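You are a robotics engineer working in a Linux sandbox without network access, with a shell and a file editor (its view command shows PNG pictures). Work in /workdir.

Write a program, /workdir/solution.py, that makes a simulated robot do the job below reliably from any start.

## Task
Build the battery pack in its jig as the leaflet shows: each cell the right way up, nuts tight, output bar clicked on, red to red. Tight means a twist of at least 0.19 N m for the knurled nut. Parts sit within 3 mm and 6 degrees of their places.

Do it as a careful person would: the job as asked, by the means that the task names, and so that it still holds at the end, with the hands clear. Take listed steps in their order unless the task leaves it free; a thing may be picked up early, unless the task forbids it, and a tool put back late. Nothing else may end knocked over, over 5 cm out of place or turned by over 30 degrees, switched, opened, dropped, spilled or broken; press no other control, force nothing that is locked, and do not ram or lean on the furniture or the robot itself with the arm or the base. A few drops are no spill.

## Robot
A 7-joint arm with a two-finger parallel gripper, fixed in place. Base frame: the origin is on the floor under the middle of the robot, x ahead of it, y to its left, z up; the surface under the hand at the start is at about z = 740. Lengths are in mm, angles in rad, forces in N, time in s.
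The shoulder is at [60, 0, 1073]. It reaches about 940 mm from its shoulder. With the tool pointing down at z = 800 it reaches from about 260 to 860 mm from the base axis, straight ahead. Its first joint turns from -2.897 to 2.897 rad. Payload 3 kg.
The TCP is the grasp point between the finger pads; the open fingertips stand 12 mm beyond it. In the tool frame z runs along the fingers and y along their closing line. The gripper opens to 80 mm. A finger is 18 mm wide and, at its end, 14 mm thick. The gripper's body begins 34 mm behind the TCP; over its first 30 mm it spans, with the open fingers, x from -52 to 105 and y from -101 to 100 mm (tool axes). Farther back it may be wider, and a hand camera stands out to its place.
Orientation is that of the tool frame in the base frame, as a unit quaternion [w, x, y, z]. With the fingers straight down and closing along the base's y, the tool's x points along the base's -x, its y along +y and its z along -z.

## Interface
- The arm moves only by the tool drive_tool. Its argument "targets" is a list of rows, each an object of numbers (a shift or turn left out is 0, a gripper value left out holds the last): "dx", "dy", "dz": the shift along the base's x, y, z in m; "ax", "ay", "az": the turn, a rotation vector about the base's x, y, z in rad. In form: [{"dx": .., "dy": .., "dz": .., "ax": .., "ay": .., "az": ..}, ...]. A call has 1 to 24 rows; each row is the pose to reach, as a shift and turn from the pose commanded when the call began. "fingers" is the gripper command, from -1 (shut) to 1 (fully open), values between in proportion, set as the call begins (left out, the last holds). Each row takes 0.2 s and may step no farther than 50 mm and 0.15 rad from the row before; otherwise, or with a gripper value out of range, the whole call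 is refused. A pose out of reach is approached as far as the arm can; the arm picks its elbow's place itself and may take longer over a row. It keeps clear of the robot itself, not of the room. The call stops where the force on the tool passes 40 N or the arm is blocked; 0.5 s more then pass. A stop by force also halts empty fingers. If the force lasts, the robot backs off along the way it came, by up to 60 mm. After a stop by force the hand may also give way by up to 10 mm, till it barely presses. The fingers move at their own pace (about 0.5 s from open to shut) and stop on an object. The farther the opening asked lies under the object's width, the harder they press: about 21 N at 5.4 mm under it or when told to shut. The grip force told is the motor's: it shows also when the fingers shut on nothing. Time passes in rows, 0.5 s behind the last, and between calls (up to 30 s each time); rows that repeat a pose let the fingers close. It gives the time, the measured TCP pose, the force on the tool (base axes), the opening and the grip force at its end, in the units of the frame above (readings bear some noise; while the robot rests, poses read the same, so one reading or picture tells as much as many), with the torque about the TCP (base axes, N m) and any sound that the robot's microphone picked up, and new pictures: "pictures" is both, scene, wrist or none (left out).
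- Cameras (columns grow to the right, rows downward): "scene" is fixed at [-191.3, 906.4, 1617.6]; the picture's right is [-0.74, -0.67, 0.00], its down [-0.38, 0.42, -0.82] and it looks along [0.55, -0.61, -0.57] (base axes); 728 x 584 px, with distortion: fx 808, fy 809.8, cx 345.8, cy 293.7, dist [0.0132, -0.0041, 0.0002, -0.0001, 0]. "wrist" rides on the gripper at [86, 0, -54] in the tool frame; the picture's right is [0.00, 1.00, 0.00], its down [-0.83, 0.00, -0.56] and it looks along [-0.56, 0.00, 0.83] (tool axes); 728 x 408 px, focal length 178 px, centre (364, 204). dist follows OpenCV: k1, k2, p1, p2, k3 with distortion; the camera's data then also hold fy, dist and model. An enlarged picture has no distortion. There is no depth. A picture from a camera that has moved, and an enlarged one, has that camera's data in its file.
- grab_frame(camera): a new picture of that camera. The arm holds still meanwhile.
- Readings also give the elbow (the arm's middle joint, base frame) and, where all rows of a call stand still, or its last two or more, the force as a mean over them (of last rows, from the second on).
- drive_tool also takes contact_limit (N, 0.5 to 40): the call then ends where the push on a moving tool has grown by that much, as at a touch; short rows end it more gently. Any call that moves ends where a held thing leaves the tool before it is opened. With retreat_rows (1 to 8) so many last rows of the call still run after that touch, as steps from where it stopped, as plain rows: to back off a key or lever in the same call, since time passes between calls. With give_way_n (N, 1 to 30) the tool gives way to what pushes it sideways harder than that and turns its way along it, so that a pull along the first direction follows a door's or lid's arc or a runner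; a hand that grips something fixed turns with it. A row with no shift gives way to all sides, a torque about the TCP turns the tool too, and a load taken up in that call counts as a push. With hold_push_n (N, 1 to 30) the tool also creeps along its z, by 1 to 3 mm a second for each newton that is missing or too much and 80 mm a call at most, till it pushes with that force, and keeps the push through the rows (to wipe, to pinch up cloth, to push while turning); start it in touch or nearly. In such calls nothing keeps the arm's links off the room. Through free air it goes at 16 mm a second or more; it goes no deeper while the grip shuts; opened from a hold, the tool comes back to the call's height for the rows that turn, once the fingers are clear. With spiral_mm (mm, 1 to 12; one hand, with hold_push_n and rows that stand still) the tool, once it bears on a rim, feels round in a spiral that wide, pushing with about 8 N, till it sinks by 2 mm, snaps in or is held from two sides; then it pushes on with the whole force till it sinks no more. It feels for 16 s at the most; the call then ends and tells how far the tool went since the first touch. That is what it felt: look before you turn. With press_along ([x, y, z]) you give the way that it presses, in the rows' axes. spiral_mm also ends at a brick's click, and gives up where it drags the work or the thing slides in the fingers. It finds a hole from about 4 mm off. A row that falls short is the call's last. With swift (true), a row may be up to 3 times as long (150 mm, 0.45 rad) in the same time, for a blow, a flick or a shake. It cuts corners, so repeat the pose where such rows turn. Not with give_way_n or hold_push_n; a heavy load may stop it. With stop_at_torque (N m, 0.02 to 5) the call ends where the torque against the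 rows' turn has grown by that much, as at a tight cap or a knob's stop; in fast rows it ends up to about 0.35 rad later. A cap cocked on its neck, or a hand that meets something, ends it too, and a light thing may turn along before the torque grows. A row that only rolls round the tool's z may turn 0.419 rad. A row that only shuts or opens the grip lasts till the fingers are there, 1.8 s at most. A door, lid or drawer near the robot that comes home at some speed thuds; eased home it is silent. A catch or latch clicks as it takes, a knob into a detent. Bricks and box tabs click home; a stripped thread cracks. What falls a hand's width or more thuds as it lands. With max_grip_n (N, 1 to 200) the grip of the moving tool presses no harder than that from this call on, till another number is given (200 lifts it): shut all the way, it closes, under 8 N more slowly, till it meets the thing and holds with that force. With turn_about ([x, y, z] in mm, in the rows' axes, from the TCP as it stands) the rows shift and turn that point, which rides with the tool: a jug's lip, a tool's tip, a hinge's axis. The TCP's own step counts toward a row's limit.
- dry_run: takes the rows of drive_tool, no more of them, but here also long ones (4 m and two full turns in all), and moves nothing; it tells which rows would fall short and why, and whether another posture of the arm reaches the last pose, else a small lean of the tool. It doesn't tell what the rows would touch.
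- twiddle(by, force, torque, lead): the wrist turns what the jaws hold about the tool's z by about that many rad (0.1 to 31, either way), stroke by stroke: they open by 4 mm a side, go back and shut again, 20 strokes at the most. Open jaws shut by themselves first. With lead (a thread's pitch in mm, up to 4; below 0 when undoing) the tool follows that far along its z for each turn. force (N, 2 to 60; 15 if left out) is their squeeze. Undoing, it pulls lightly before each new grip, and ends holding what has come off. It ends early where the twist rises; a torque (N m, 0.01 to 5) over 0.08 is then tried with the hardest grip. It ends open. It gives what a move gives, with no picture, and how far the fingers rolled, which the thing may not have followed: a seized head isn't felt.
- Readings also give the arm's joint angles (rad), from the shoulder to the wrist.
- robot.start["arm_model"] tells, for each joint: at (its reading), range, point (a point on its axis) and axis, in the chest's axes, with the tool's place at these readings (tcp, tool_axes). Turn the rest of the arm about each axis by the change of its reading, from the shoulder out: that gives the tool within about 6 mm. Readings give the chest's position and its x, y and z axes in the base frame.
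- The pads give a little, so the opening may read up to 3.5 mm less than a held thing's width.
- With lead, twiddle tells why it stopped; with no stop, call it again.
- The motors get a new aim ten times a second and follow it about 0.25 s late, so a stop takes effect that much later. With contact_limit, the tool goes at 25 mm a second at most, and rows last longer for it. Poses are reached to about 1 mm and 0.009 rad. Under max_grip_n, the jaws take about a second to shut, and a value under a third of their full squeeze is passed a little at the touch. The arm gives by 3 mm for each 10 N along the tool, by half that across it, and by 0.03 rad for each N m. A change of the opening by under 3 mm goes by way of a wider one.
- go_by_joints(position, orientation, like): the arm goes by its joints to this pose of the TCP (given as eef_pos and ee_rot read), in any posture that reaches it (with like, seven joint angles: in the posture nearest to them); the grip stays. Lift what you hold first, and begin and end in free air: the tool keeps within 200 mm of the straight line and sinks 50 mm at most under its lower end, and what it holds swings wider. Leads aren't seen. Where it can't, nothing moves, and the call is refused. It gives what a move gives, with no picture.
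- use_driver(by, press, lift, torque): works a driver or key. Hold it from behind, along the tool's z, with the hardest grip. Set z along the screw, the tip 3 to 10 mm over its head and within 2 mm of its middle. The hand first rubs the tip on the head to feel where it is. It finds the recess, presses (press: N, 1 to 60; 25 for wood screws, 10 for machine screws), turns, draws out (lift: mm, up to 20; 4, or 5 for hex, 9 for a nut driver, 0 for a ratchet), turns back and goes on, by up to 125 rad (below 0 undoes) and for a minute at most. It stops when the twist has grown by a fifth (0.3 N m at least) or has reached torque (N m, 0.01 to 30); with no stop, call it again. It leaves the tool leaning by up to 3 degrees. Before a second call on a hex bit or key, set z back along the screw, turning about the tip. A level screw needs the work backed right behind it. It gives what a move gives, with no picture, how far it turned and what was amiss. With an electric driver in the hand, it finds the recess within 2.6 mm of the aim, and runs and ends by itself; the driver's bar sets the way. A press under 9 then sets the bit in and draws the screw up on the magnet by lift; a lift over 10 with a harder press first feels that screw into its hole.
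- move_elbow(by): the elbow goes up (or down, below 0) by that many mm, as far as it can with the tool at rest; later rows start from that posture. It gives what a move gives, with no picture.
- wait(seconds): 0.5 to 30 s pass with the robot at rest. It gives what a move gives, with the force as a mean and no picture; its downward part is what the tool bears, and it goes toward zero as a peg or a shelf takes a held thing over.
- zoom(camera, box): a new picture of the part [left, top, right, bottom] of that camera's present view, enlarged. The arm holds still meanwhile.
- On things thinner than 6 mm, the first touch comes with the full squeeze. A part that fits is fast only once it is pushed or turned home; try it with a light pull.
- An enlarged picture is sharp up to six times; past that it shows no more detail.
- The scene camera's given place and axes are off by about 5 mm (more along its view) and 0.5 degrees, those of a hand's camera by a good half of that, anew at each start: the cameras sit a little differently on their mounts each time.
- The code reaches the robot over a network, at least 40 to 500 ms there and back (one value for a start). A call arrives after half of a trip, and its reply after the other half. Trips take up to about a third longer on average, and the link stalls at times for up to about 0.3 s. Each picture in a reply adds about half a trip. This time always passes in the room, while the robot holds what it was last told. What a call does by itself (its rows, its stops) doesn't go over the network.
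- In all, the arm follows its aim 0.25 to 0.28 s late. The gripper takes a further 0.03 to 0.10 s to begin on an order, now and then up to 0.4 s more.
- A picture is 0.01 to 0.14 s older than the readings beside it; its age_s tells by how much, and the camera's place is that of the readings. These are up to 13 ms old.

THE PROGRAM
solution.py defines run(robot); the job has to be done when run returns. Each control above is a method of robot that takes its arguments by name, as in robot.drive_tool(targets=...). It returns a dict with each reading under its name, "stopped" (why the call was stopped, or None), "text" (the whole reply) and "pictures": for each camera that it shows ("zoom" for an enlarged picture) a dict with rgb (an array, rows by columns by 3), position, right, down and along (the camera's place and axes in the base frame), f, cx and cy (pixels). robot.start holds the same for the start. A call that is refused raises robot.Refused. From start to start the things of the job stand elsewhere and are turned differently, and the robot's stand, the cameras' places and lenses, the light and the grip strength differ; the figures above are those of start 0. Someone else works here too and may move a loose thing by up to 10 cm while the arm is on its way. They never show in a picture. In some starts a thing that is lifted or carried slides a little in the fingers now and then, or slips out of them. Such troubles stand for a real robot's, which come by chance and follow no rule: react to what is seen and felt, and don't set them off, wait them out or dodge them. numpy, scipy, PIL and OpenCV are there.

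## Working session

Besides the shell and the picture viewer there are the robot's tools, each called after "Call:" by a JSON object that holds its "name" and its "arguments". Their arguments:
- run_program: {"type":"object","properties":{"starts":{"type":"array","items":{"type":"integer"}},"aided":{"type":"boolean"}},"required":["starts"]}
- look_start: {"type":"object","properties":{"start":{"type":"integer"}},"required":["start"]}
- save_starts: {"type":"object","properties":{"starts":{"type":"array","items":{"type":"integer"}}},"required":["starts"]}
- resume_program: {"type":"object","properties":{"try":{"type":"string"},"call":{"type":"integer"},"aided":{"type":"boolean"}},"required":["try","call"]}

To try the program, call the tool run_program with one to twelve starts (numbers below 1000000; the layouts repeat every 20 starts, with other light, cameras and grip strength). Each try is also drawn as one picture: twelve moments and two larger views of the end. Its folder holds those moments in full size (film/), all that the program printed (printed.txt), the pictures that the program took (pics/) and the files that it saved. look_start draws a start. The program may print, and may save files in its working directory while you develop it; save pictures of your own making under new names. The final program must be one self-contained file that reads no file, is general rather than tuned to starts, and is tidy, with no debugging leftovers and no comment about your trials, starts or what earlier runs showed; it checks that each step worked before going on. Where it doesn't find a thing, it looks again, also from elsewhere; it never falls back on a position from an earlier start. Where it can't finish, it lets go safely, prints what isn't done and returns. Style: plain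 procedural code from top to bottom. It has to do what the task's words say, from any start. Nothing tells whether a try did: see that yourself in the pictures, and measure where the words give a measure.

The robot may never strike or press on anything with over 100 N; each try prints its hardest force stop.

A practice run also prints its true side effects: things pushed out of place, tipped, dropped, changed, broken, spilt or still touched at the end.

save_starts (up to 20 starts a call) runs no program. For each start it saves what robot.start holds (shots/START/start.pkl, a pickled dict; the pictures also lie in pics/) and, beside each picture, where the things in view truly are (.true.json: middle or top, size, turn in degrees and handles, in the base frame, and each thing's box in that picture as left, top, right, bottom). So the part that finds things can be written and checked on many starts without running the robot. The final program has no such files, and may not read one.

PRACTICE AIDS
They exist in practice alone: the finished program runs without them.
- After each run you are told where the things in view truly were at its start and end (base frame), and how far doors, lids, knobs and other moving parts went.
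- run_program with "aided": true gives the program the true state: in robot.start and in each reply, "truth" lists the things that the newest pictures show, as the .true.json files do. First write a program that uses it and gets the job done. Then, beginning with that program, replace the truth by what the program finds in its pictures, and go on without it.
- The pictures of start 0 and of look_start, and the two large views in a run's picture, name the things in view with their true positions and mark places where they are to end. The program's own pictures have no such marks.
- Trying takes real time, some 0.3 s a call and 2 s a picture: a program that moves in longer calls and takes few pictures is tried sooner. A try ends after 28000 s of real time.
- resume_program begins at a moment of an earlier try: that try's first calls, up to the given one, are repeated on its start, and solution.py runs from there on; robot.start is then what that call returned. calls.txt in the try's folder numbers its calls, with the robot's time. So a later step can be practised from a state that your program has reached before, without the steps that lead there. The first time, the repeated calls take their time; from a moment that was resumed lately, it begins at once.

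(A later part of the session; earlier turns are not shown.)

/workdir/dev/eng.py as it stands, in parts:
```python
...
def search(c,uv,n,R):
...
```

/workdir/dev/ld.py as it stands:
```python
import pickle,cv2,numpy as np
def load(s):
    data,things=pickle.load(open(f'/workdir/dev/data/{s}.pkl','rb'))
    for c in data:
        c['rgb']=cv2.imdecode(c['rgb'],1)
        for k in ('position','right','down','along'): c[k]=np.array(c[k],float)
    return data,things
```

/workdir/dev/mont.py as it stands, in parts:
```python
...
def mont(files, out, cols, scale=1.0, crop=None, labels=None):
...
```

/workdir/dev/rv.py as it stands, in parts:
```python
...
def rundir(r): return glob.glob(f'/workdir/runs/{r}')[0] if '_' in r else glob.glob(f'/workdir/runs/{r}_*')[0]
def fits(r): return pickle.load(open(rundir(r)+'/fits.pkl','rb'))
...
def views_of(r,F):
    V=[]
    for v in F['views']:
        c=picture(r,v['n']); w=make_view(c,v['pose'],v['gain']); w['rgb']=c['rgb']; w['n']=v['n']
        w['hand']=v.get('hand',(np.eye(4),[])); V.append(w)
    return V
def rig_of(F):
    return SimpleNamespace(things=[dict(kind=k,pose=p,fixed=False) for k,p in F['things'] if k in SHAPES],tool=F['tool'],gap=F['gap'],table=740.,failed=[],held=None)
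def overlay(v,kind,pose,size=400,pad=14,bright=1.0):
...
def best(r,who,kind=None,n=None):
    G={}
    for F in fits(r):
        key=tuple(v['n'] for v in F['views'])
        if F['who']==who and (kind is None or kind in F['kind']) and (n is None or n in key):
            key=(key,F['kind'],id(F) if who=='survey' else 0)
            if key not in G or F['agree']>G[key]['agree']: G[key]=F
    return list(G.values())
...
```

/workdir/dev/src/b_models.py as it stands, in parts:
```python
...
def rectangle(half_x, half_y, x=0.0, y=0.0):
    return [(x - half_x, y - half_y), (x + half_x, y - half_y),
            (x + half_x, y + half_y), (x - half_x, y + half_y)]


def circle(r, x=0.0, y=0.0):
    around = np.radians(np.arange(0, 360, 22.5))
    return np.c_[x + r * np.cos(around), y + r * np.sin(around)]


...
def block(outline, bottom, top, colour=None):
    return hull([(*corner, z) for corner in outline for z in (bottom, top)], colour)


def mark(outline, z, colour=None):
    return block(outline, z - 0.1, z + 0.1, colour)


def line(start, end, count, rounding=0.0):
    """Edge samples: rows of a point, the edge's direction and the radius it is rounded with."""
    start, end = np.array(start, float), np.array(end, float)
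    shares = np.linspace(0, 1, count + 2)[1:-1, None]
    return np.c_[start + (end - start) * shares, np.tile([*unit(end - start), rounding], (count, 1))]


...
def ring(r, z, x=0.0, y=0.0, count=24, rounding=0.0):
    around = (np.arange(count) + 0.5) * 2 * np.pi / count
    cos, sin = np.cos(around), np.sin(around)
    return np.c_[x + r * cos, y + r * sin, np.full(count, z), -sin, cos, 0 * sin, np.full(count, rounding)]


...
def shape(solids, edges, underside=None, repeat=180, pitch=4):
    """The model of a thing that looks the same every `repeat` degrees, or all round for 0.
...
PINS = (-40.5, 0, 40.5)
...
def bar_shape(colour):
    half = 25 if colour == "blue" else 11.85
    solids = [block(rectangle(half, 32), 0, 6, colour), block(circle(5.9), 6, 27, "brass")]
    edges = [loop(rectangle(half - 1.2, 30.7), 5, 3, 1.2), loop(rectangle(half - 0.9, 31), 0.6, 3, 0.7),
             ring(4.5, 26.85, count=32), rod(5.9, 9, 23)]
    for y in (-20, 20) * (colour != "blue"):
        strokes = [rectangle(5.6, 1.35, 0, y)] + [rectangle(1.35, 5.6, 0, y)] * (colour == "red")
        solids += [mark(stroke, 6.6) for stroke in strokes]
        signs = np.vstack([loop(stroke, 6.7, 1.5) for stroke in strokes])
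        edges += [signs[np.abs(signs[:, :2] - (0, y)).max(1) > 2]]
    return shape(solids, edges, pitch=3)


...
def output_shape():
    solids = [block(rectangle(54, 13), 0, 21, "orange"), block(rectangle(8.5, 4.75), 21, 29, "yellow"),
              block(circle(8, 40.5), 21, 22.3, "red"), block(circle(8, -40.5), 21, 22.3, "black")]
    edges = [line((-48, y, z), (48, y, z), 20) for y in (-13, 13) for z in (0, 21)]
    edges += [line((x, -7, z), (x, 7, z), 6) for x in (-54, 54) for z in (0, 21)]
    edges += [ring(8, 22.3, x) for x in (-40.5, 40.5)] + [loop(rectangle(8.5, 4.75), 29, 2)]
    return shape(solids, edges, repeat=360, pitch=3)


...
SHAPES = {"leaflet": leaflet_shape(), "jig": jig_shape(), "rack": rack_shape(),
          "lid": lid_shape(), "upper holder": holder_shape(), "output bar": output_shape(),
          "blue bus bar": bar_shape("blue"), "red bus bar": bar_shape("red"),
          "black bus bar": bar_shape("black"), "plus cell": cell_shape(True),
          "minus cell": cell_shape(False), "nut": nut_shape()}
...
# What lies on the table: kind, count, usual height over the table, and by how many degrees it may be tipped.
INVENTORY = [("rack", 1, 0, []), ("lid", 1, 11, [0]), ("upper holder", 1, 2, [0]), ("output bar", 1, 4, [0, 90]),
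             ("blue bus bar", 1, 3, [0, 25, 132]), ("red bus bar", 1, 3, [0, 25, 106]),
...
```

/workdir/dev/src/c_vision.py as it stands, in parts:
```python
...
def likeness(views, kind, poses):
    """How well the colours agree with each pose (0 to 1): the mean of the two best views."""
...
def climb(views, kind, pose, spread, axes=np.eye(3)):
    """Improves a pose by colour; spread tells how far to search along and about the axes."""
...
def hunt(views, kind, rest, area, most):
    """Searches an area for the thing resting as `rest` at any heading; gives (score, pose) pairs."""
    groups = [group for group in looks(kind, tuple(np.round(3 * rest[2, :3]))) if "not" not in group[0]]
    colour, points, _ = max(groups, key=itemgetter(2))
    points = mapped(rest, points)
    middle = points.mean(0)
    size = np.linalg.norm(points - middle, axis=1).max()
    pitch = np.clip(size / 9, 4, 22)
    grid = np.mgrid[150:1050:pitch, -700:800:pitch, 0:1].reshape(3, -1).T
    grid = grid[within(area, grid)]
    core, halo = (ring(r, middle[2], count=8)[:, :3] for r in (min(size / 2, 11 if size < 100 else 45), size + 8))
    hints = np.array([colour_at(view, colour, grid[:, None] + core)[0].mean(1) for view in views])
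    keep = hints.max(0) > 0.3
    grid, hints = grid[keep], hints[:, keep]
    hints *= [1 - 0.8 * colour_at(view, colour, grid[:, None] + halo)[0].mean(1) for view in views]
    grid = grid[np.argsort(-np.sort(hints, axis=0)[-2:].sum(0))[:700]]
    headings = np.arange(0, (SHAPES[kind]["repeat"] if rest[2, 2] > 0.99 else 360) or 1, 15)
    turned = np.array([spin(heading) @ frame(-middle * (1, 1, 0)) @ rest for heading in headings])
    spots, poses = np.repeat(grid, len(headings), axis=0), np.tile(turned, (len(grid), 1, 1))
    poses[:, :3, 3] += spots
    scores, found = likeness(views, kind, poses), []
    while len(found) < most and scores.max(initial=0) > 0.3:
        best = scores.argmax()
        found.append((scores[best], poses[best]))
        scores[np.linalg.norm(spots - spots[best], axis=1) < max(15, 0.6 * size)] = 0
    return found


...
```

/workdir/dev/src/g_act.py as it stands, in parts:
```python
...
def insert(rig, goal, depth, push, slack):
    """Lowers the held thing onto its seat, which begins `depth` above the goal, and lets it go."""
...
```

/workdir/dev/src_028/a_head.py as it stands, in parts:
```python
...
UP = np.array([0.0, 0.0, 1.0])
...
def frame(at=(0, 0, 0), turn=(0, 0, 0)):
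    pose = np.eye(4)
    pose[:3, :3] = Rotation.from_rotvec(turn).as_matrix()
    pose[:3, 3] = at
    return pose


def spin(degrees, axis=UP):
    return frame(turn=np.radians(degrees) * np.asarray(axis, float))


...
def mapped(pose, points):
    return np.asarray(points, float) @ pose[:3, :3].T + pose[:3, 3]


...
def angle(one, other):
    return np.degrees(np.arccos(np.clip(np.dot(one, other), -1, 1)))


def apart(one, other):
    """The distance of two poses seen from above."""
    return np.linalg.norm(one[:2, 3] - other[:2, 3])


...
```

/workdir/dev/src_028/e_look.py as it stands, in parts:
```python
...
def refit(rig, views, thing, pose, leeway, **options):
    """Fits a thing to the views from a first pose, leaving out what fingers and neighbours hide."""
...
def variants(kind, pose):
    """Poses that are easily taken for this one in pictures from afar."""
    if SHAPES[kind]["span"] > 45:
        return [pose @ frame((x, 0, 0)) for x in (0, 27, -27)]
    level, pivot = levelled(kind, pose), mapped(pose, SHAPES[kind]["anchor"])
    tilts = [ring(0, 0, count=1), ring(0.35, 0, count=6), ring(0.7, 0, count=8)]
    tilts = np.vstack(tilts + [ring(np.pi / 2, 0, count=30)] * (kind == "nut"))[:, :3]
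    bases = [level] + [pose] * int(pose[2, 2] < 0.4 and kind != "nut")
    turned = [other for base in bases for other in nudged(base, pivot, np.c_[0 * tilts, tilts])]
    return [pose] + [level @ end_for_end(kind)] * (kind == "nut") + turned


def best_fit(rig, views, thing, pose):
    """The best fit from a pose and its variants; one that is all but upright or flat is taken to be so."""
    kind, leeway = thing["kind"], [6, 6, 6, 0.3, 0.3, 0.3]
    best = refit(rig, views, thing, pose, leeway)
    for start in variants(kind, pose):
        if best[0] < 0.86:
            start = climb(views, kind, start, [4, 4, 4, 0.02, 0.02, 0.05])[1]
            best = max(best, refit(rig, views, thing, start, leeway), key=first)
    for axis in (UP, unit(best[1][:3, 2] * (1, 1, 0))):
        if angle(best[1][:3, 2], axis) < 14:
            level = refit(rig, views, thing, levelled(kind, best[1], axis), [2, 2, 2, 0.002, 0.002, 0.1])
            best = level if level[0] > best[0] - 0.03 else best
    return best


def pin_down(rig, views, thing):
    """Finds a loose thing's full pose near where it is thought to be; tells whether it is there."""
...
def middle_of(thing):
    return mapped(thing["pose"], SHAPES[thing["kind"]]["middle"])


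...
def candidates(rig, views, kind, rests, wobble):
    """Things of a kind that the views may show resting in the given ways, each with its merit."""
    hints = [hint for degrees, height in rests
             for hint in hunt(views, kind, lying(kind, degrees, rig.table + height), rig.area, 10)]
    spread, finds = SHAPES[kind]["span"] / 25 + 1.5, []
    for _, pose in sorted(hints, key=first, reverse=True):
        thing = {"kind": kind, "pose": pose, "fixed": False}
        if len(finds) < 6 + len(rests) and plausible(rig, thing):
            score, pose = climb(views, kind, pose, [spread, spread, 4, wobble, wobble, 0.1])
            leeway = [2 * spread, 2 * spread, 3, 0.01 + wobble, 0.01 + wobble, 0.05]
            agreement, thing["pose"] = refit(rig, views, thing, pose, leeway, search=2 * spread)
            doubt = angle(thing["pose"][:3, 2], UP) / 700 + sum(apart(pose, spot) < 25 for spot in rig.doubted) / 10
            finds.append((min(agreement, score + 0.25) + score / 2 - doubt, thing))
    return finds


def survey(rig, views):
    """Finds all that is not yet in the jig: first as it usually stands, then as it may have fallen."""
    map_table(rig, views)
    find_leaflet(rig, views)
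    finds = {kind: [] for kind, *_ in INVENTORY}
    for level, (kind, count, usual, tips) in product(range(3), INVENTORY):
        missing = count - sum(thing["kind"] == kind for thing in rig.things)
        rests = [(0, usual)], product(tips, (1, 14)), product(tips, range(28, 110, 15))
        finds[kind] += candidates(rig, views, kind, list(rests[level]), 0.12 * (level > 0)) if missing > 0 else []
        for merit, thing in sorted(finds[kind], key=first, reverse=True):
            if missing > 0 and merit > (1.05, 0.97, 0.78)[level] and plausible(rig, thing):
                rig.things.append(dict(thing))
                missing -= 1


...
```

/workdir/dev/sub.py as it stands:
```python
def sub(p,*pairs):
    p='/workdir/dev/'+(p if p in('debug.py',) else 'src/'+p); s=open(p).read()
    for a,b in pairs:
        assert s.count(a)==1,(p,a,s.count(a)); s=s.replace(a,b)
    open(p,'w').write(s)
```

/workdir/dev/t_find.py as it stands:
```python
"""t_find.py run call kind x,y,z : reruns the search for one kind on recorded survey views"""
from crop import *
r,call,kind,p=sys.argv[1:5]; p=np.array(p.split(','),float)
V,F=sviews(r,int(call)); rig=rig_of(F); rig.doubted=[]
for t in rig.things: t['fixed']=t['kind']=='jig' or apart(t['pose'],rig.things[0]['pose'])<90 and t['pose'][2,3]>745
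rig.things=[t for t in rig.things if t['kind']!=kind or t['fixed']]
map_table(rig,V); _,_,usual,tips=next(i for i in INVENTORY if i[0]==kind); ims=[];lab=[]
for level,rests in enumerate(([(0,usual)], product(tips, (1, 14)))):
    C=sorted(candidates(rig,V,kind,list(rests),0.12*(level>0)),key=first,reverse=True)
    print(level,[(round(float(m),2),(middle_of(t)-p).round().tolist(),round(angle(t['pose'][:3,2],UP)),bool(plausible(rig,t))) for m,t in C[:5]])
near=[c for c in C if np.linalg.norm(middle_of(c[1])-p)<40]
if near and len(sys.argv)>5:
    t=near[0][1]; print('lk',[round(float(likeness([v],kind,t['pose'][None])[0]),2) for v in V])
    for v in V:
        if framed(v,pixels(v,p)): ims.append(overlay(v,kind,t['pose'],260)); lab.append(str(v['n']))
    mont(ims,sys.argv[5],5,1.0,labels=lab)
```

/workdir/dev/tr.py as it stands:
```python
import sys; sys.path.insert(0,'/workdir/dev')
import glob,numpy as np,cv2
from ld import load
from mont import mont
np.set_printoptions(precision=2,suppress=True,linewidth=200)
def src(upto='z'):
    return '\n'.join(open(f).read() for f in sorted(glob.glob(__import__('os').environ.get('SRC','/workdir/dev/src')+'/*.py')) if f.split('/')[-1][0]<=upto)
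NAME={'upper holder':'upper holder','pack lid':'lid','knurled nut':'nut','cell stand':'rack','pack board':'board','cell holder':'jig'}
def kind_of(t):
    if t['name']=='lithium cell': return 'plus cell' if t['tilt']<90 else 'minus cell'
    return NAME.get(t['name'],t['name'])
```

View /workdir/dev/m2.png

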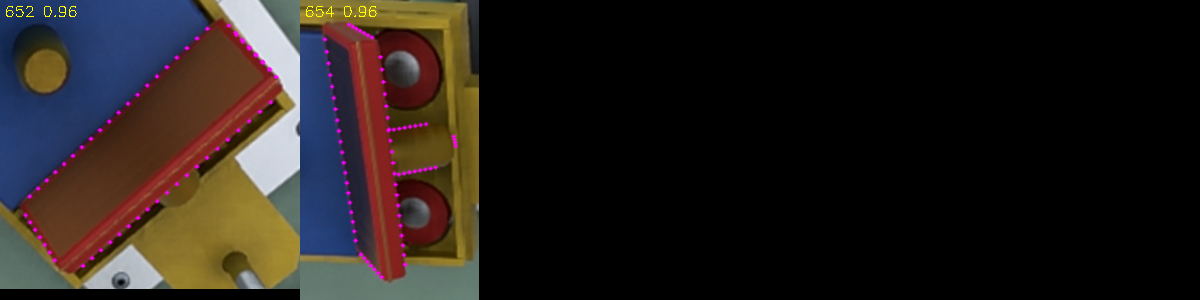

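```bash
cd /workdir/dev; export OMP_NUM_THREADS=1; python3 - <<'E'
from sub import sub
sub('b_models.py',
('''    solids = [block(rectangle(half, 32), 0, 6, colour), block(circle(5.9), 6, 27, "brass")]
''','''    solids = [block(rectangle(half, 32), 0, 6, colour), block(circle(5.9), 6, 27, "brass"),
              mark(rectangle(half - 1.8, 30), 0, "not table")]
'''),
('''    edges = [line((-48, y, z), (48, y, z), 20) for y in (-13, 13) for z in (0, 21)]
''','''    solids += [mark(circle(6.5, x), 0) for x in PINS]
    edges = [line((-48, y, z), (48, y, z), 20) for y in (-13, 13) for z in (0, 21)]
'''),
('''    return shape(solids, edges, repeat=360, pitch=3)
''','''    return shape(solids, edges, edges + [ring(6.3, 0, x) for x in PINS], repeat=360, pitch=3)
'''))
sub('c_vision.py',
('''    core, halo = (ring(r, middle[2], count=8)[:, :3] for r in (min(size / 2, 11 if size < 100 else 45), size + 8))
''','''    inner = min(size / 2, 1.6 * points[:, :2].std(0).min(), 11 if size < 100 else 45)
    core, halo = (ring(r, middle[2], count=8)[:, :3] for r in (inner, size + 8))
'''))
E
python3 t_find.py 028_start59 615 "output bar" 689,42,754 m1.png; python3 t_find.py 028_start56 420 "red bus bar" 517,-319,752 m2.png; python3 - <<'E'
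import cv2,numpy as np
a=cv2.imread('m1.png'); b=cv2.imread('m2.png'); w=max(a.shape[1],b.shape[1])
cv2.imwrite('m3.png',np.vstack([np.pad(x,((0,0),(0,w-x.shape[1]),(0,0))) for x in (a,b)]))
E
```

```text
0 [(0.37, [-8.0, -30.0, 5.0], 0, True)]
1 [(0.72, [-0.0, 0.0, -1.0], 135, True), (0.5, [-1.0, -27.0, -4.0], 115, True), (0.49, [0.0, 0.0, 0.0], 117, True), (0.47, [199.0, -105.0, 8.0], 94, True), (0.46, [204.0, -87.0, -0.0], 95, True)]
lk [0.39, 0.78, 0.68, 0.0, 0.16, 0.13]
0 [(0.72, [349.0, 554.0, 5.0], 0, True), (0.59, [43.0, 542.0, 11.0], 0, True), (0.53, [70.0, 540.0, 12.0], 0, True), (0.48, [86.0, 543.0, -1.0], 0, False)]
1 [(1.18, [0.0, -0.0, -0.0], 91, True), (0.63, [63.0, 545.0, 8.0], 35, True), (0.62, [51.0, 539.0, 20.0], 36, True), (0.62, [51.0, 542.0, 10.0], 31, True), (0.6, [57.0, 554.0, 0.0], 108, True)]
lk [0.65, 0.76, 0.0, 0.0, 0.0, 0.63]
```

View /workdir/dev/m3.png

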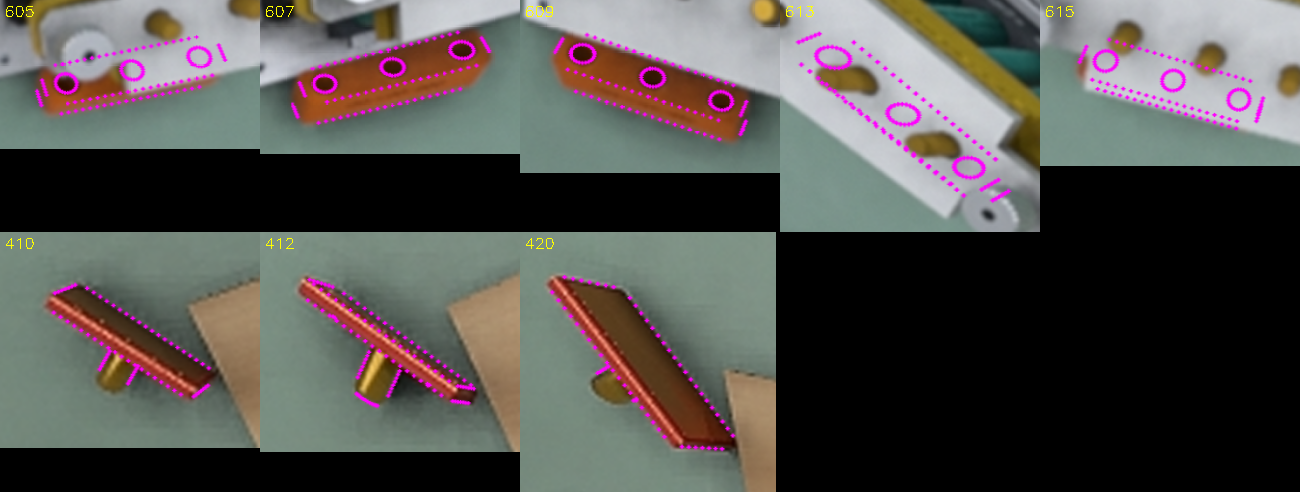

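```bash
cd /workdir; ls runs | grep -v png | sed 's/_.*//' | uniq -c | awk '{printf "%s:%s ",$2,$1}'; echo; cat runs/0[012][0-7]_*/printed.txt runs/01[89]_*/printed.txt 2>/dev/null | grep -a "Trying again" | sort | uniq -c | sort -rn | head -20; cat dev/t_plan.py; for f in runs/028_*/log.txt; do awk '/install output bar/{p=1} p' $f | grep -a "pin_down ->\|DROP" | sed 's/.*DROP.*/DROP/; s/.*np.\(True\|False\).*true tilt \([0-9]*\).*/\1:\2/' | tr '\n' ' '; echo; done
```

```text
002:1 003:1 004:1 005:1 006:1 007:10 008:1 009:1 010:1 011:1 012:1 013:1 014:2 015:9 016:9 017:1 018:1 019:6 020:6 021:3 022:6 023:8 024:1 025:1 026:1 027:1 028:10 
     83 Trying again: the hand cannot get at the minus cell.
     33 Trying again: the hand cannot get at the nut.
     31 Trying again: no lid is to be seen.
     16 Trying again: something is in the way at the lid.
     13 Trying again: no black bus bar is to be seen.
     11 Trying again: the plus cell is not in the fingers.
     10 Trying again: the nut is no longer where it was.
     10 Trying again: the minus cell is not in the fingers.
      9 Trying again: the nut is not where it was seen.
      9 Trying again: the nut is not in the fingers.
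      7 Trying again: there is no place to put the blue bus bar down.
      7 Trying again: the nut does not go onto its seat.
      7 Trying again: the minus cell is not where it was seen.
      7 Trying again: the lid is not in the fingers.
      7 Trying again: the hand cannot get at the upper holder.
      6 Trying again: the red bus bar is not in the fingers.
      6 Trying again: no output bar is to be seen.
      5 Trying again: the plus cell is no longer where it was.
      5 Trying again: the output bar is not where it was seen.
      5 Trying again: the blue bus bar is not in the fingers.
import sys,time; sys.path.insert(0,'/workdir/dev')
from rv import *
def rig_for(s):
    R,T=pickle.load(open(f'/workdir/dev/data/rig_{s}.p','rb'))
    found=R.things; R.things=[x for x in found if x['kind'] in('jig','rack','leaflet')]
    R.jig['pose']=frame(R.jig['pose'][:3,3])@spin(90)
    for x in R.things: x['fixed']=x is R.jig
    for t in T:
        k=kind_of(t)
        if k in('jig','rack','leaflet','board'): continue
        tilt=t['tilt']%180; yaw=t['yaw']
        c=[x for x in found if x['kind']==k and np.linalg.norm(middle_of(x)-t['centre'])<12]
        if k=='output bar' and c and c[0]['pose'][:3,0]@spin(yaw)[:3,0]<0: yaw+=180
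        P=spin(yaw)@spin(tilt,(1,0,0)); P[:3,3]=np.array(t['centre'])-P[:3,:3]@SHAPES[k]['middle']
        R.things.append(dict(kind=k,pose=P,fixed=False))
    R.failed=[];R.held=None;R.tool=hand_pose((500,0,900),0)
    return R
JOBS=[("minus cell" if n//2%2 else "plus cell",(x,y,10)) for n,(x,y) in enumerate(HOLES)]+[("upper holder",(0,0,66))]+[(f"{c} bus bar",(x,0,80)) for c,x in zip(("black","blue","red"),PINS)]+[("lid",(0,0,86.7)),("nut",(-82,0,95)),("nut",(82,0,95)),("output bar",(0,0,92))]
def fall(kind,pd):
    t=angle(pd[:3,2],UP)
    if t<1: return pd
    lim,side={'nut':(54,90),'output bar':(48,90),'blue bus bar':(75,132)}.get(kind,(55,106) if 'bar' in kind else (15,90))
    to=0 if t<lim else 180 if kind=='nut' and t>116 else side
    ax=unit(np.cross(UP,pd[:3,2])); c=mapped(pd,SHAPES[kind]['middle'])
    return frame(c)@spin(to-t,ax)@frame(-c)@pd
def step(R,kind,seat,thing=None):
    goals=R.jig["pose"] @ [frame(seat) @ spin(turn) for turn in range(0, 360, SHAPES[kind]["repeat"] or 15)]
    th=thing or loose(R,kind)[0]
    t0=time.time()
    try: g,o,w=plan_grasp(R,th,goals)
    except TypeError:
        p=plan_grasp(R,th,ignored=GRIPS)
        if p:
            o=min([x for x in loose(R,*GRIPS) if x is not th],key=lambda o:clearance(th['pose']@p[0],p[1],cloud_of([o]))); at=o['pose'][:3,3].copy(); g,_,w=plan_grasp(R,o); o.update(grip=inverse(g),width=w); R.held=o; R.things=besides(R,o); R.tool=o['pose']@g; o['pose']=plan_put_down(R); R.things.append(o); R.held=None; return f'CLEAR {o["kind"]} {at.round()} to {o["pose"][:3,3].round()}',th,True
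        th['fixed']=True; return f'{kind}: NO GRASP r{radius(th["pose"][:3,3]):.0f}',th,False
    t1=time.time(); h=th['pose']@g; room=clearance(h,o,cloud_of([x for x in R.things if x is not th]))
    th.update(grip=inverse(g),width=w); R.held=th; R.things=besides(R,th); R.tool=raised(h,25)
    goal=plan_place(R,goals,33); t2=time.time()
    txt=f"{kind[:5]} w{w:.0f} x{g[0,3]:.0f} z{g[2,3]:.0f} p{angle(g[:3,2],-UP):.0f} l{angle(h[:3,2],-UP):.0f} c{room:.0f}"
    if goal is None:
        pd=plan_put_down(R); hh=pd@inverse(th['grip']); txt+=f" PUTDOWN tilt {angle(pd[:3,2],UP):.0f} lean {angle(hh[:3,2],-UP):.0f} at {pd[:2,3].round()} {time.time()-t2:.0f}s"; txt+=f' h{mapped(pd,SHAPES[kind]["corners"])[:,2].min()-740:.0f}'; pd=fall(kind,pd); th['pose']=raised(pd,740-mapped(pd,SHAPES[kind]['corners'])[:,2].min())
    else: th['pose']=goal; th['fixed']=True
    R.things.append(th); R.held=None
    if t2-t0>3: txt+=f' ({t1-t0:.0f}+{t2-t1:.0f}s)'
    return txt,th,goal is None
if __name__=='__main__':
  for s in map(int,sys.argv[1:]):
    R=rig_for(s); out=[]
    todo=list(JOBS)
    while todo:
        kind,seat=next((j for j in todo if j[0]=='plus cell'),todo[0]); todo.remove((kind,seat))
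        for _ in range(4):
            txt,th,again=step(R,kind,seat)
            if not re.search(r' p0 l0 c[5-7]$',txt) or not re.search(' x-?0 ',txt): out.append(txt)
            if not again: break
    print(s,'; '.join(out),flush=True)
True:0 DROP False:1 True:0 
True:0 DROP True:0 True:0 
True:0 DROP False:0 True:4 
True:0 DROP False:1 True:0 
True:0 DROP False:0 True:90 False:90 True:90 False:90 True:90 True:0 False:0 True:0 
True:0 DROP False:90 True:90 False:90 True:90 False:90 True:90 False:90 True:90 False:90 True:90 False:90 True:90 False:90 True:90 False:90 True:90 False:90 True:90 False:90 True:90 False:90 True:90 False:90 True:90 False:90 True:90 False:90 True:90 False:90 True:90 
True:0 DROP False:0 True:0 False:0 True:0 
True:0 
True:0 
True:0 DROP False:136 False:136 False:136 False:136 False:136 False:136 False:136 False:136 False:136 False:136 False:136 False:136 False:136 False:136 False:136 
```

```bash
cd /workdir; awk '/install output bar/{p=1} p' runs/028_start51/log.txt | grep -av "  fit\|settled\|survey\|recover\|unwind\|pin_down output\|False_\|plan_grasp output" | sed -n '18,75p' | cut -c1-190
```

```text
[859 1750s]     . drive 4 {'fingers': -1.0} [750.9, 86.0, 759.4] F [0.0, -0.6, 0.0] gap 25.8 
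[860 1752s]     . drive 7 {'contact_limit': 20} [751.4, 85.0, 784.4] F [0.1, -0.3, -0.7] gap 25.8 
[860 1752s] plan_place 33
[860 1752s] plan_place -> [620.1 170.2 851.5] twist 73 lean 0 (0.0s)
[860 1752s] insert 16 14 1.5
[861 1756s]     . drive 16 {} [671.9, 137.4, 900.9] F [-0.3, -0.9, -0.5] gap 25.8 
[861 1756s] DROP output bar [672. 137. 901.] from jig [ 52. -32. 161.]
[862 1757s]     . drive 2 {'fingers': -0.0050000000000001155} [671.9, 137.6, 901.0] F [0.2, 0.0, 0.6] gap 39.7 
[863 1758s]     . drive 3 {} [671.9, 137.6, 900.9] F [-0.2, -0.3, 0.3] gap 39.7 
[864 1760s]     . drive 4 {'fingers': -1.0} [671.9, 137.6, 900.9] F [0.6, -0.2, -0.2] gap 0.0 
[864 1760s] !! insert the output bar is not in the fingers
[865 1765s]     . drive 21 {} [660.1, 134.0, 990.5] F [-0.4, 0.1, -0.8] gap 0.0 
[867 1768s]     . drive 11 {} [633.8, 220.7, 988.9] F [0.1, 0.0, 0.0] gap 0.0 
[869 1770s]     . drive 3 {} [633.7, 220.6, 990.9] F [0.3, -1.0, 0.3] gap 0.0 
[870 1772s]     . go_by 0 {} [543.3, -128.4, 1080.4] F [0.1, 0.3, 0.0] gap 0.0 
[871 1775s]     . drive 4 {'fingers': 1.0} [542.8, -130.0, 1080.1] F [0.4, 0.4, 0.2] gap 80.2 
[873 1777s]     . drive 6 {} [674.4, -175.9, 1078.6] F [0.8, 0.1, -0.7] gap 80.2 
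[875 1781s]     . drive 14 {} [672.7, 186.8, 1080.8] F [-0.4, 0.3, -0.3] gap 80.2 
[877 1784s]     . drive 13 {} [479.5, 484.2, 1080.5] F [0.3, -0.7, -0.6] gap 80.2 
[879 1786s]     . drive 6 {} [401.0, 366.2, 1079.2] F [-0.1, -0.1, -0.9] gap 80.2 
[881 1789s]     . drive 10 {} [522.6, 130.9, 1081.8] F [0.9, -0.2, -0.4] gap 80.2 
[883 1808s]     . drive 14 {} [809.8, 189.8, 988.6] F [0.2, 0.3, -0.3] gap 80.2 
[885 1811s]     . drive 12 {} [782.2, 272.6, 991.6] F [0.3, 0.2, -0.4] gap 80.2 
[886 1811s] pin_down -> (np.True_, '[761.1 222.6 752.1] tilt 90.0 yaw 89.6 err [ 8.6 -0.5 -0.9] true tilt 90 yaw -90.0') (0.5s)
[886 1811s]   seated False [141.   53.1 -80.3]
[886 1811s] plan_grasp -> at [-0.   2.  31.5] pitch 90 open 29 [792.6 222.4 754.1] twist -17 lean 1 (0.1s)
[886 1811s] pick output bar (array([[ 0. ,  1. , -0. , -0. ],
       [ 0. , -0. , -1. ,  2. ],
       [-1. , -0. , -0. , 31.5],
       [ 0. ,  0. ,  0. ,  1. ]]), 29, 17)
[887 1814s]     . drive 10 {} [791.8, 222.5, 794.4] F [0.6, 0.3, -0.8] gap 80.2 
[889 1816s]     . drive 4 {'fingers': -0.275} [791.9, 222.6, 794.6] F [0.5, 0.7, 0.0] gap 29.6 
[890 1819s]     . drive 9 {'contact_limit': 5} [792.7, 223.0, 756.4] F [-0.2, -0.5, -0.5] gap 29.6 
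[891 1820s]     . drive 4 {'fingers': -1.0} [792.7, 223.0, 756.4] F [0.1, 0.4, -0.3] gap 0.3 
[891 1820s] !! pick the output bar is not in the fingers
[892 1824s]     . drive 14 {} [634.1, 220.0, 989.9] F [-0.6, 1.4, -0.2] gap 0.3 
[894 1827s]     . drive 11 {} [660.4, 135.9, 991.2] F [-0.2, 0.4, 0.1] gap 0.3 
[896 1829s]     . drive 3 {} [660.4, 135.9, 991.1] F [-0.5, 0.4, 0.5] gap 0.3 
[897 1831s]     . go_by 0 {} [479.1, -273.1, 1080.2] F [0.2, -0.7, -0.4] gap 0.3 
[898 1833s]     . drive 4 {'fingers': 1.0} [479.4, -272.8, 1080.2] F [-0.1, 0.5, 0.6] gap 79.8 
[900 1835s]     . drive 6 {} [589.0, -359.0, 1079.2] F [-1.0, 0.3, 0.0] gap 79.8 
[902 1839s]     . drive 14 {} [700.9, -10.4, 1080.6] F [-1.0, -0.7, 0.0] gap 79.8 
[904 1842s]     . drive 13 {} [608.9, 330.5, 1079.1] F [0.1, -0.2, -0.1] gap 79.8 
[906 1844s]     . drive 6 {} [496.8, 242.0, 1079.5] F [0.1, -0.1, -0.2] gap 79.8 
[908 1847s]     . drive 10 {} [541.7, -16.8, 1081.8] F [-0.9, -0.3, 1.0] gap 79.8 
[910 1856s]     . drive 15 {} [814.2, 188.7, 988.6] F [-0.3, 0.5, 0.1] gap 79.8 
[912 1860s]     . drive 12 {} [789.3, 273.0, 991.0] F [0.0, 0.2, -0.7] gap 79.8 
[913 1860s] pin_down -> (np.True_, '[761.1 222.6 752.2] tilt 90.0 yaw 89.5 err [ 8.6 -0.5 -0.8] true tilt 90 yaw -90.0') (0.4s)
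[913 1860s]   seated False [141.   53.1 -80.2]
[913 1860s] plan_grasp -> at [ 0.   2.  31.5] pitch 90 open 29 [792.6 222.4 754.2] twist -17 lean 1 (0.1s)
[913 1860s] pick output bar (array([[ 0. ,  1. , -0. ,  0. ],
       [ 0. , -0. , -1. ,  2. ],
       [-1. , -0. , -0. , 31.5],
       [ 0. ,  0. ,  0. ,  1. ]]), 29, 17)
[914 1863s]     . drive 10 {} [793.7, 223.2, 793.0] F [0.1, 0.3, -1.5] gap 79.8 
[915 1864s]     . drive 2 {} [793.1, 222.1, 794.0] F [-0.1, 0.0, -0.6] gap 79.8 
[917 1866s]     . drive 4 {'fingers': -0.275} [792.7, 222.5, 795.0] F [-0.6, 1.0, -0.1] gap 29.5 
[918 1868s]     . drive 9 {'contact_limit': 5} [791.6, 222.1, 758.4] F [0.1, -0.2, 0.2] gap 29.5 
```

```bash
cd /workdir/dev; export OMP_NUM_THREADS=1; python3 - <<'E'
from sub import sub
sub('b_models.py',('("output bar", 1, 4, [0, 90])','("output bar", 1, 4, [0, 90, 136])'))
sub('e_look.py',
('''    if SHAPES[kind]["span"] > 45:
        return [pose @ frame((x, 0, 0)) for x in (0, 27, -27)]
''','''    if SHAPES[kind]["span"] > 45:
        rolled = [pose @ frame((0, 0, 10)) @ spin(roll, (1, 0, 0)) @ frame((0, 0, -10)) for roll in range(45, 360, 45)]
        return [pose @ frame((x, 0, 0)) for x in (0, 27, -27)] + rolled * (kind == "output bar")
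'''))
E
grep -a "fit pin_down \[884" ../runs/028_start51/log.txt | cut -c1-150; python3 t_pin3.py 028_start51:886:913:940:967:994; grep -a "pin_down -> (np.True" ../runs/028_start51/log.txt | tail -14 | cut -c1-140;  grep -a "pin_down -> (np.True" ../runs/028_start48/log.txt | tail -5 | cut -c1-140; python3 t_find.py 028_start59 615 "output bar" 689,42,754
```

```text
[886 1811s]   fit pin_down [884, 886] output bar 0.26 moved [ 0.5 -1.7 -3.7] [3.1 3.8 0.3] [755.1 223.6 756.8] tilt 92.8 yaw 81.4 err [ 2.4 -1.7  3.1]
[886 1811s]   fit pin_down [884, 886] output bar 0.65 moved [  1.2   1.1 -13.5] [ 9.8 -4.5  2.6] [762.4 222.6 750.6] tilt 84.9 yaw 89.6 err [ 9.8 -0.5
[886 1811s]   fit pin_down [884, 886] output bar 0.39 moved [ 0.7 -1.8 -9.1] [15.3 -7.3  5.3] [763.7 244.2 750.1] tilt 79.8 yaw 90.4 err [11.  21.1 -0
[886 1811s]   fit pin_down [884, 886] output bar 0.49 moved [  1.5   2.2 -13.1] [5.6 0.3 4. ] [760.9 201.1 752.6] tilt 89.5 yaw 88.3 err [  8.4 -22.4 
[886 1811s]   fit pin_down [884, 886] output bar 0.74 moved [-1.3 -0.1  0.1] [-0.  -0.  -0.1] [761.1 222.6 752.1] tilt 90.0 yaw 89.6 err [ 8.6 -0.5 -0
028_start51 2 886 outpu a78 c83 e0.8/-1.0 t90/90; 913 outpu a72 c80 e1.0/-1.0 t90/90 | low [(0.8, 'outp'), (0.83, 'outp')]
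[913 1860s] pin_down -> (np.True_, '[761.1 222.6 752.2] tilt 90.0 yaw 89.5 err [ 8.6 -0.5 -0.8] true tilt 90 yaw -90.0') (0.4s)
[943 1911s] pin_down -> (np.True_, '[761.  222.7 752.3] tilt 90.0 yaw 89.4 err [ 8.5 -0.5 -0.7] true tilt 90 yaw -90.0') (0.5s)
[971 1963s] pin_down -> (np.True_, '[744.9 217.1 752.2] tilt 90.0 yaw 89.5 err [ 8.4 -1.  -0.8] true tilt 90 yaw -90.0') (0.3s)
[1000 2012s] pin_down -> (np.True_, '[744.7 217.3 753.9] tilt 90.0 yaw 89.7 err [ 8.2 -0.8  0.9] true tilt 90 yaw -90.0') (0.7s)
[1031 2064s] pin_down -> (np.True_, '[744.3 217.  755.1] tilt 90.0 yaw -90.5 err [ 7.8 -1.1  2.1] true tilt 90 yaw -90.0') (0.6s)
[1059 2119s] pin_down -> (np.True_, '[731.1 214.2 753.7] tilt 87.7 yaw -90.8 err [8.6 0.  1.2] true tilt 90 yaw -91.0') (0.6s)
[1089 2184s] pin_down -> (np.True_, '[730.9 213.9 753. ] tilt 90.0 yaw -90.9 err [ 8.4 -0.3  0. ] true tilt 90 yaw -91.0') (0.6s)
[1118 2234s] pin_down -> (np.True_, '[730.9 213.8 752.9] tilt 90.0 yaw 88.9 err [ 8.4 -0.4 -0.1] true tilt 90 yaw -91.0') (0.5s)
[1150 2314s] pin_down -> (np.True_, '[725.  207.7 752.8] tilt 87.2 yaw -89.3 err [ 8.5 -0.1  0.5] true tilt 90 yaw -89.0') (0.6s)
[1172 2362s] pin_down -> (np.True_, '[724.9 207.8 753.4] tilt 87.2 yaw -89.3 err [ 8.4 -0.   1.1] true tilt 90 yaw -89.0') (1.0s)
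[1194 2411s] pin_down -> (np.True_, '[724.4 207.9 754.5] tilt 87.3 yaw -89.2 err [7.9 0.1 2.1] true tilt 90 yaw -89.0') (1.2s)
[1216 2459s] pin_down -> (np.True_, '[724.4 207.6 752.9] tilt 90.0 yaw 90.7 err [ 7.9 -0.2 -0.1] true tilt 90 yaw -89.0') (0.8s)
[1247 2522s] pin_down -> (np.True_, '[725.  207.6 752.6] tilt 87.1 yaw -89.4 err [ 8.4 -0.2  0.4] true tilt 90 yaw -89.0') (0.6s)
[1269 2571s] pin_down -> (np.True_, '[725.  207.5 752.9] tilt 87.1 yaw -89.3 err [ 8.5 -0.4  0.6] true tilt 90 yaw -89.0') (0.9s)
[1546 4132s] pin_down -> (np.True_, '[551.9 -15.5 752.2] tilt 90.0 yaw -132.1 err [ 5.7 -6.3 -0.8] true tilt 90 yaw -132.0') (0.6s)
[1574 4214s] pin_down -> (np.True_, '[563.7 -53.6 753. ] tilt 90.0 yaw -131.7 err [ 5.5 -5.3 -0. ] true tilt 90 yaw -132.0') (0.5s)
[1602 4294s] pin_down -> (np.True_, '[ 567.  -114.5  753.4] tilt 90.0 yaw 48.3 err [-0.9  0.1  0.4] true tilt 90 yaw -132.0') (0.2s)
[1622 4336s] pin_down -> (np.True_, '[460.9  47.4 739.9] tilt 16.5 yaw 149.9 err [ 0.8  1.9 -1.2] true tilt 0 yaw -30.0') (0.2s)
[1646 4405s] pin_down -> (np.True_, '[457.4  41.8 739.9] tilt 0.0 yaw 149.9 err [-0.6 -0.2 -0.6] true tilt 0 yaw -30.0') (0.1s)
0 [(0.37, [-8.0, -30.0, 5.0], 0, True)]
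1 [(0.72, [-0.0, 0.0, -1.0], 135, True), (0.56, [-7.0, 0.0, 7.0], 126, True), (0.51, [-5.0, -42.0, 6.0], 136, True), (0.51, [-1.0, -29.0, -3.0], 116, True), (0.5, [-1.0, -27.0, -4.0], 115, True)]
```

```bash
cd /workdir/dev; export OMP_NUM_THREADS=1; python3 t_pin3.py 028_start51:886:913:943:971:1000:1031:1059:1089:1118:1150:1172:1194:1216:1247:1269 028_start48:1546:1574:1602:1622:1646 | sed 's/outpu//g'; cat > t_out.py <<'E'
from rv import *
ims=[];lab=[]
for spec in sys.argv[1:]:
    r,n=spec.split(':'); F=best(r,'pin_down',None,int(n))[0]; W=views_of(r,F); rig=rig_of(F); th=dict(kind='output bar',pose=F['pose'],fixed=False)
    pin_down(rig,W,th)
    for v in W: ims.append(overlay(v,'output bar',th['pose'],320)); lab.append(n)
mont(ims,'/workdir/dev/m1.png',4,1.0,labels=lab)
E
python3 t_out.py 028_start51:886 028_start51:1150 028_start48:1546 028_start48:1602
```

```text
028_start51 15 886  a78 c83 e0.8/-1.0 t90/90; 913  a72 c80 e1.0/-1.0 t90/90; 943  a75 c80 e0.8/-0.5 t90/90; 971  a74 c79 e1.0/-0.4 t90/90; 1000  a72 c78 e0.7/0.7 t90/90; 1031  a72 c79 e0.9/1.9 t90/90; 1059  a75 c55 e8.6/1.2 t88/90; 1089  a74 c78 e0.4/0.7 t90/90; 1118  a74 c77 e0.4/0.1 t90/90; 1150  a76 c55 e8.4/0.7 t87/90; 1172  a77 c56 e8.4/1.0 t87/90; 1194  a75 c55 e7.8/2.3 t87/90; 1216  a77 c56 e8.3/0.4 t88/90; 1247  a74 c55 e8.3/0.5 t87/90; 1269  a72 c57 e8.3/-0.7 t90/90 | low [(0.55, 'outp'), (0.55, 'outp')]
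028_start48 5 1546  a84 c75 e1.0/-1.1 t90/90; 1574  a80 c73 e0.5/-0.0 t90/90; 1602  a86 c82 e0.9/0.5 t90/90; 1622  a99 c77 e0.5/-0.6 t0/0; 1646  a96 c78 e0.6/-0.6 t0/0 | low [(0.73, 'outp'), (0.75, 'outp')]
```

View /workdir/dev/m1.png

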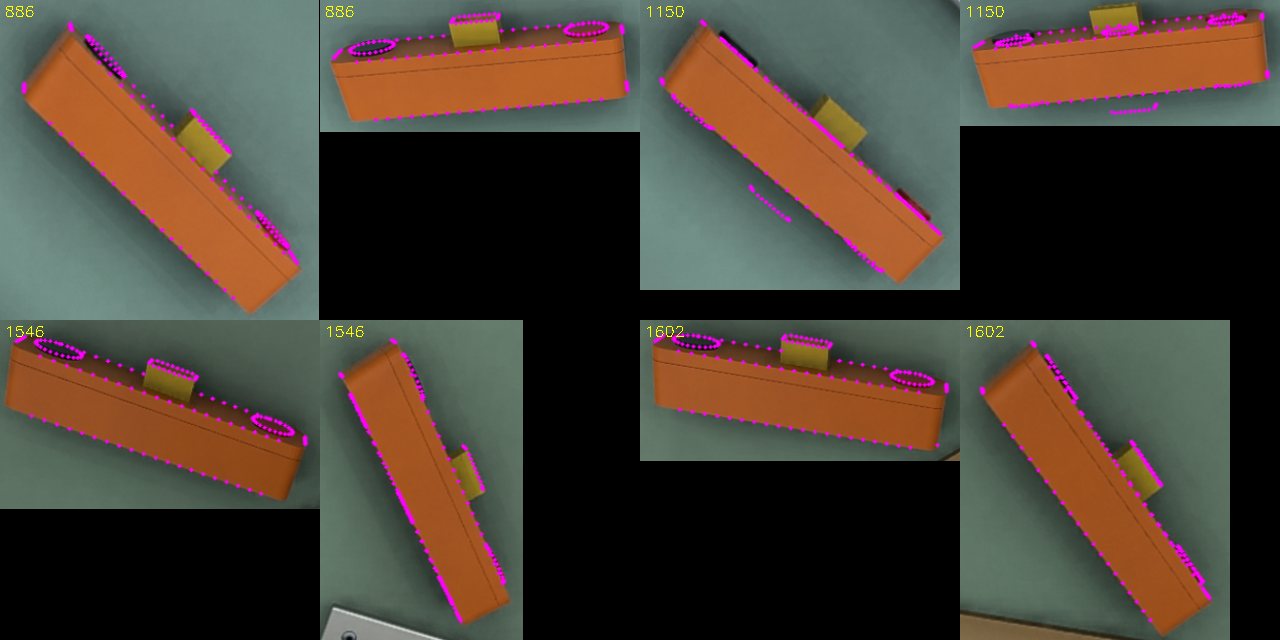

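```bash
cd /workdir/dev; export OMP_NUM_THREADS=1; python3 - <<'E'
from sub import sub
sub('e_look.py',
('''    best = refit(rig, views, thing, pose, leeway)
    for start in variants(kind, pose):
        if best[0] < 0.86:
            start = climb(views, kind, start, [4, 4, 4, 0.02, 0.02, 0.05])[1]
            best = max(best, refit(rig, views, thing, start, leeway), key=first)
''','''    fits = [refit(rig, views, thing, pose, leeway)]
    for start in variants(kind, pose):
        if max(fits, key=first)[0] < 0.86:
            start = climb(views, kind, start, [4, 4, 4, 0.02, 0.02, 0.05])[1]
            fits.append(refit(rig, views, thing, start, leeway))
    best = max(fits, key=lambda found: found[0] + 0.3 * likeness(views, kind, found[1][None])[0])
'''),
('''doubt = angle(thing["pose"][:3, 2], UP) / 700 + sum(apart(pose, spot) < 25 for spot in rig.doubted) / 10
''','''doubt = min(angle(thing["pose"][:3, 2], UP), 90) / 700
            doubt += sum(apart(pose, spot) < 25 for spot in rig.doubted) / 10
'''),
('(1.05, 0.97, 0.78)','(1.05, 0.97, 0.75)'))
E
cat > t_pin4.py <<'E'
import sys,time; sys.path.insert(0,'/workdir/dev')
from rv import *
# re-runs pin_down on all recorded close looks where the thing really was within 25 mm; prints the bad ones
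for r in sys.argv[1:]:
    L=open(rundir(r)+'/log.txt').read(); seen=set(); out=[]; n=0
    for F in fits(r):
        key=tuple(v['n'] for v in F['views'])
        if F['who']!='pin_down' or key in seen: continue
        seen.add(key)
        m=re.search(r'fit pin_down \[%d, %d\].* err \[([^\]]*)\] true tilt (\S+)'%key,L); c=mapped(F['pose'],SHAPES[F['kind']]['middle'])-np.array(m[1].split(),float)
        if np.linalg.norm(c-mapped(F['start'],SHAPES[F['kind']]['middle']))>20: continue
        W=views_of(r,F); th=dict(kind=F['kind'],pose=F['start'],fixed=False); rig=rig_of(F)
        ok=pin_down(rig,W,th); a=refit(rig,W,th,th['pose'],[1e-3]*6,search=.5)[0]; e=middle_of(th)-c; lk=likeness(W,th['kind'],th['pose'][None])[0]
        tilt=angle(th['pose'][:3,2],UP); tt=float(m[2]); tt=180-tt if 'minus' in F['kind'] else tt; n+=1
        if not ok or np.linalg.norm(e)>2.8 or abs(tilt-tt)>5: out.append(f"{key[1]} {F['kind'][:4]}{'' if ok else ' FAIL'} a{a*100:.0f} c{lk*100:.0f} e{np.hypot(*e[:2]):.1f}/{e[2]:.1f} t{tilt:.0f}/{tt:.0f}")
    print(r,n,'; '.join(out),flush=True)
E
R="028_start40 028_start43 028_start45 028_start47 028_start48 028_start51 028_start54 028_start56 028_start58 028_start59"
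(SRC=/workdir/dev/src_028 python3 t_pin4.py $R > /tmp/a.txt 2>&1 & python3 t_pin4.py $R > /tmp/b.txt 2>&1; wait); echo OLD; cut -c1-700 /tmp/a.txt; echo NEW; cut -c1-700 /tmp/b.txt
```

```text
OLD
028_start40 27 492 lid a85 c94 e0.5/-1.5 t4/178
028_start43 37 636 red  FAIL a41 c43 e7.8/4.6 t45/123
028_start45 32 
028_start47 51 1209 nut a63 c81 e0.2/-2.7 t0/180; 1227 nut a82 c74 e0.8/-2.5 t0/180; 1245 nut a84 c72 e0.8/-2.6 t0/180
028_start48 48 238 plus FAIL a91 c81 e0.7/1.3 t0/0; 554 minu FAIL a82 c64 e0.7/1.2 t180/180; 576 minu FAIL a42 c49 e16.9/-2.1 t90/180; 598 minu FAIL a45 c51 e15.7/5.3 t76/0; 664 minu FAIL a65 c47 e5.0/-12.3 t68/180; 821 minu FAIL a68 c71 e3.3/3.2 t2/0; 887 minu FAIL a59 c78 e1.3/2.3 t0/0; 949 minu FAIL a40 c65 e11.8/7.8 t29/0; 1015 minu FAIL a41 c61 e8.8/4.8 t16/0; 1059 minu FAIL a38 c62 e6.3/-3.2 t98/0; 1081 minu FAIL a61 c56 e14.9/5.9 t102/0; 1546 outp a66 c56 e8.5/-0.8 t90/90; 1574 outp a61 c56 e7.6/-0.0 t90/90; 1622 outp a75 c74 e2.1/-1.3 t16/0
028_start51 52 556 blue FAIL a52 c67 e0.3/1.0 t0/3; 823 nut a68 c100 e0.5/-2.1 t0/180; 886 outp a75 c57 e8.6/-0.8 t90/90; 913 outp a74 c58 e8.6/-0.8 t90/90; 943 outp a71 c57 e8.5/-0.6 t90/90; 971 outp a79 c57 e8.5/-0.8 t90/90; 1000 outp a68 c57 e8.2/0.9 t90/90; 1031 outp a72 c55 e7.9/2.1 t90/90; 1059 outp a75 c54 e8.7/1.2 t88/90; 1089 outp a73 c53 e8.5/0.0 t90/90; 1118 outp a73 c57 e8.4/-0.2 t90/90; 1150 outp a80 c54 e8.5/0.5 t87/90; 1172 outp a81 c54 e8.4/1.1 t87/90; 1194 outp a78 c54 e7.9/2.2 t87/90; 1216 outp a77 c57 e7.9/-0.2 t90/90; 1247 outp a76 c54 e8.4/0.3 t87/90; 1269 outp a78 c54 e8.6/0.6 t87/90
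028_start54 34 184 plus FAIL a52 c54 e8.3/12.4 t4/0; 224 plus FAIL a52 c68 e3.3/5.7 t0/0; 282 plus FAIL a53 c56 e8.0/12.0 t5/0; 1228 nut a71 c90 e0.8/-2.9 t19/160; 1253 nut a72 c89 e0.7/-2.3 t20/160
028_start56 29 
028_start58 30 110 plus a72 c69 e1.0/1.9 t97/90
028_start59 33 
NEW
028_start40 27 492 lid a85 c94 e0.5/-1.5 t4/178
028_start43 37 636 red  FAIL a43 c65 e8.8/10.7 t47/123
028_start45 32 
028_start47 51 1227 nut a77 c72 e0.7/-2.4 t0/180; 1245 nut a74 c71 e0.8/-2.6 t0/180
028_start48 48 238 plus FAIL a91 c81 e0.7/1.3 t0/0; 554 minu FAIL a82 c64 e0.7/1.2 t180/180; 576 minu FAIL a60 c63 e14.5/-3.0 t98/180; 598 minu FAIL a45 c51 e15.7/5.3 t76/0; 664 minu FAIL a65 c47 e5.0/-12.3 t68/180; 821 minu FAIL a68 c71 e3.3/3.2 t2/0; 887 minu FAIL a59 c78 e1.3/2.3 t0/0; 949 minu FAIL a40 c65 e11.8/7.8 t29/0; 1015 minu FAIL a41 c61 e8.8/4.8 t16/0; 1059 minu FAIL a33 c78 e4.6/3.8 t10/0; 1081 minu FAIL a61 c56 e14.9/5.9 t102/0
028_start51 52 556 blue FAIL a53 c66 e0.3/0.9 t2/3; 780 nut a60 c82 e2.1/2.2 t83/90
028_start54 34 184 plus FAIL a52 c54 e8.3/12.4 t4/0; 224 plus FAIL a52 c68 e3.3/5.7 t0/0; 282 plus FAIL a53 c56 e8.0/12.0 t5/0
028_start56 29 
028_start58 30 
028_start59 33 414 blue a76 c81 e2.1/3.1 t1/0
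```

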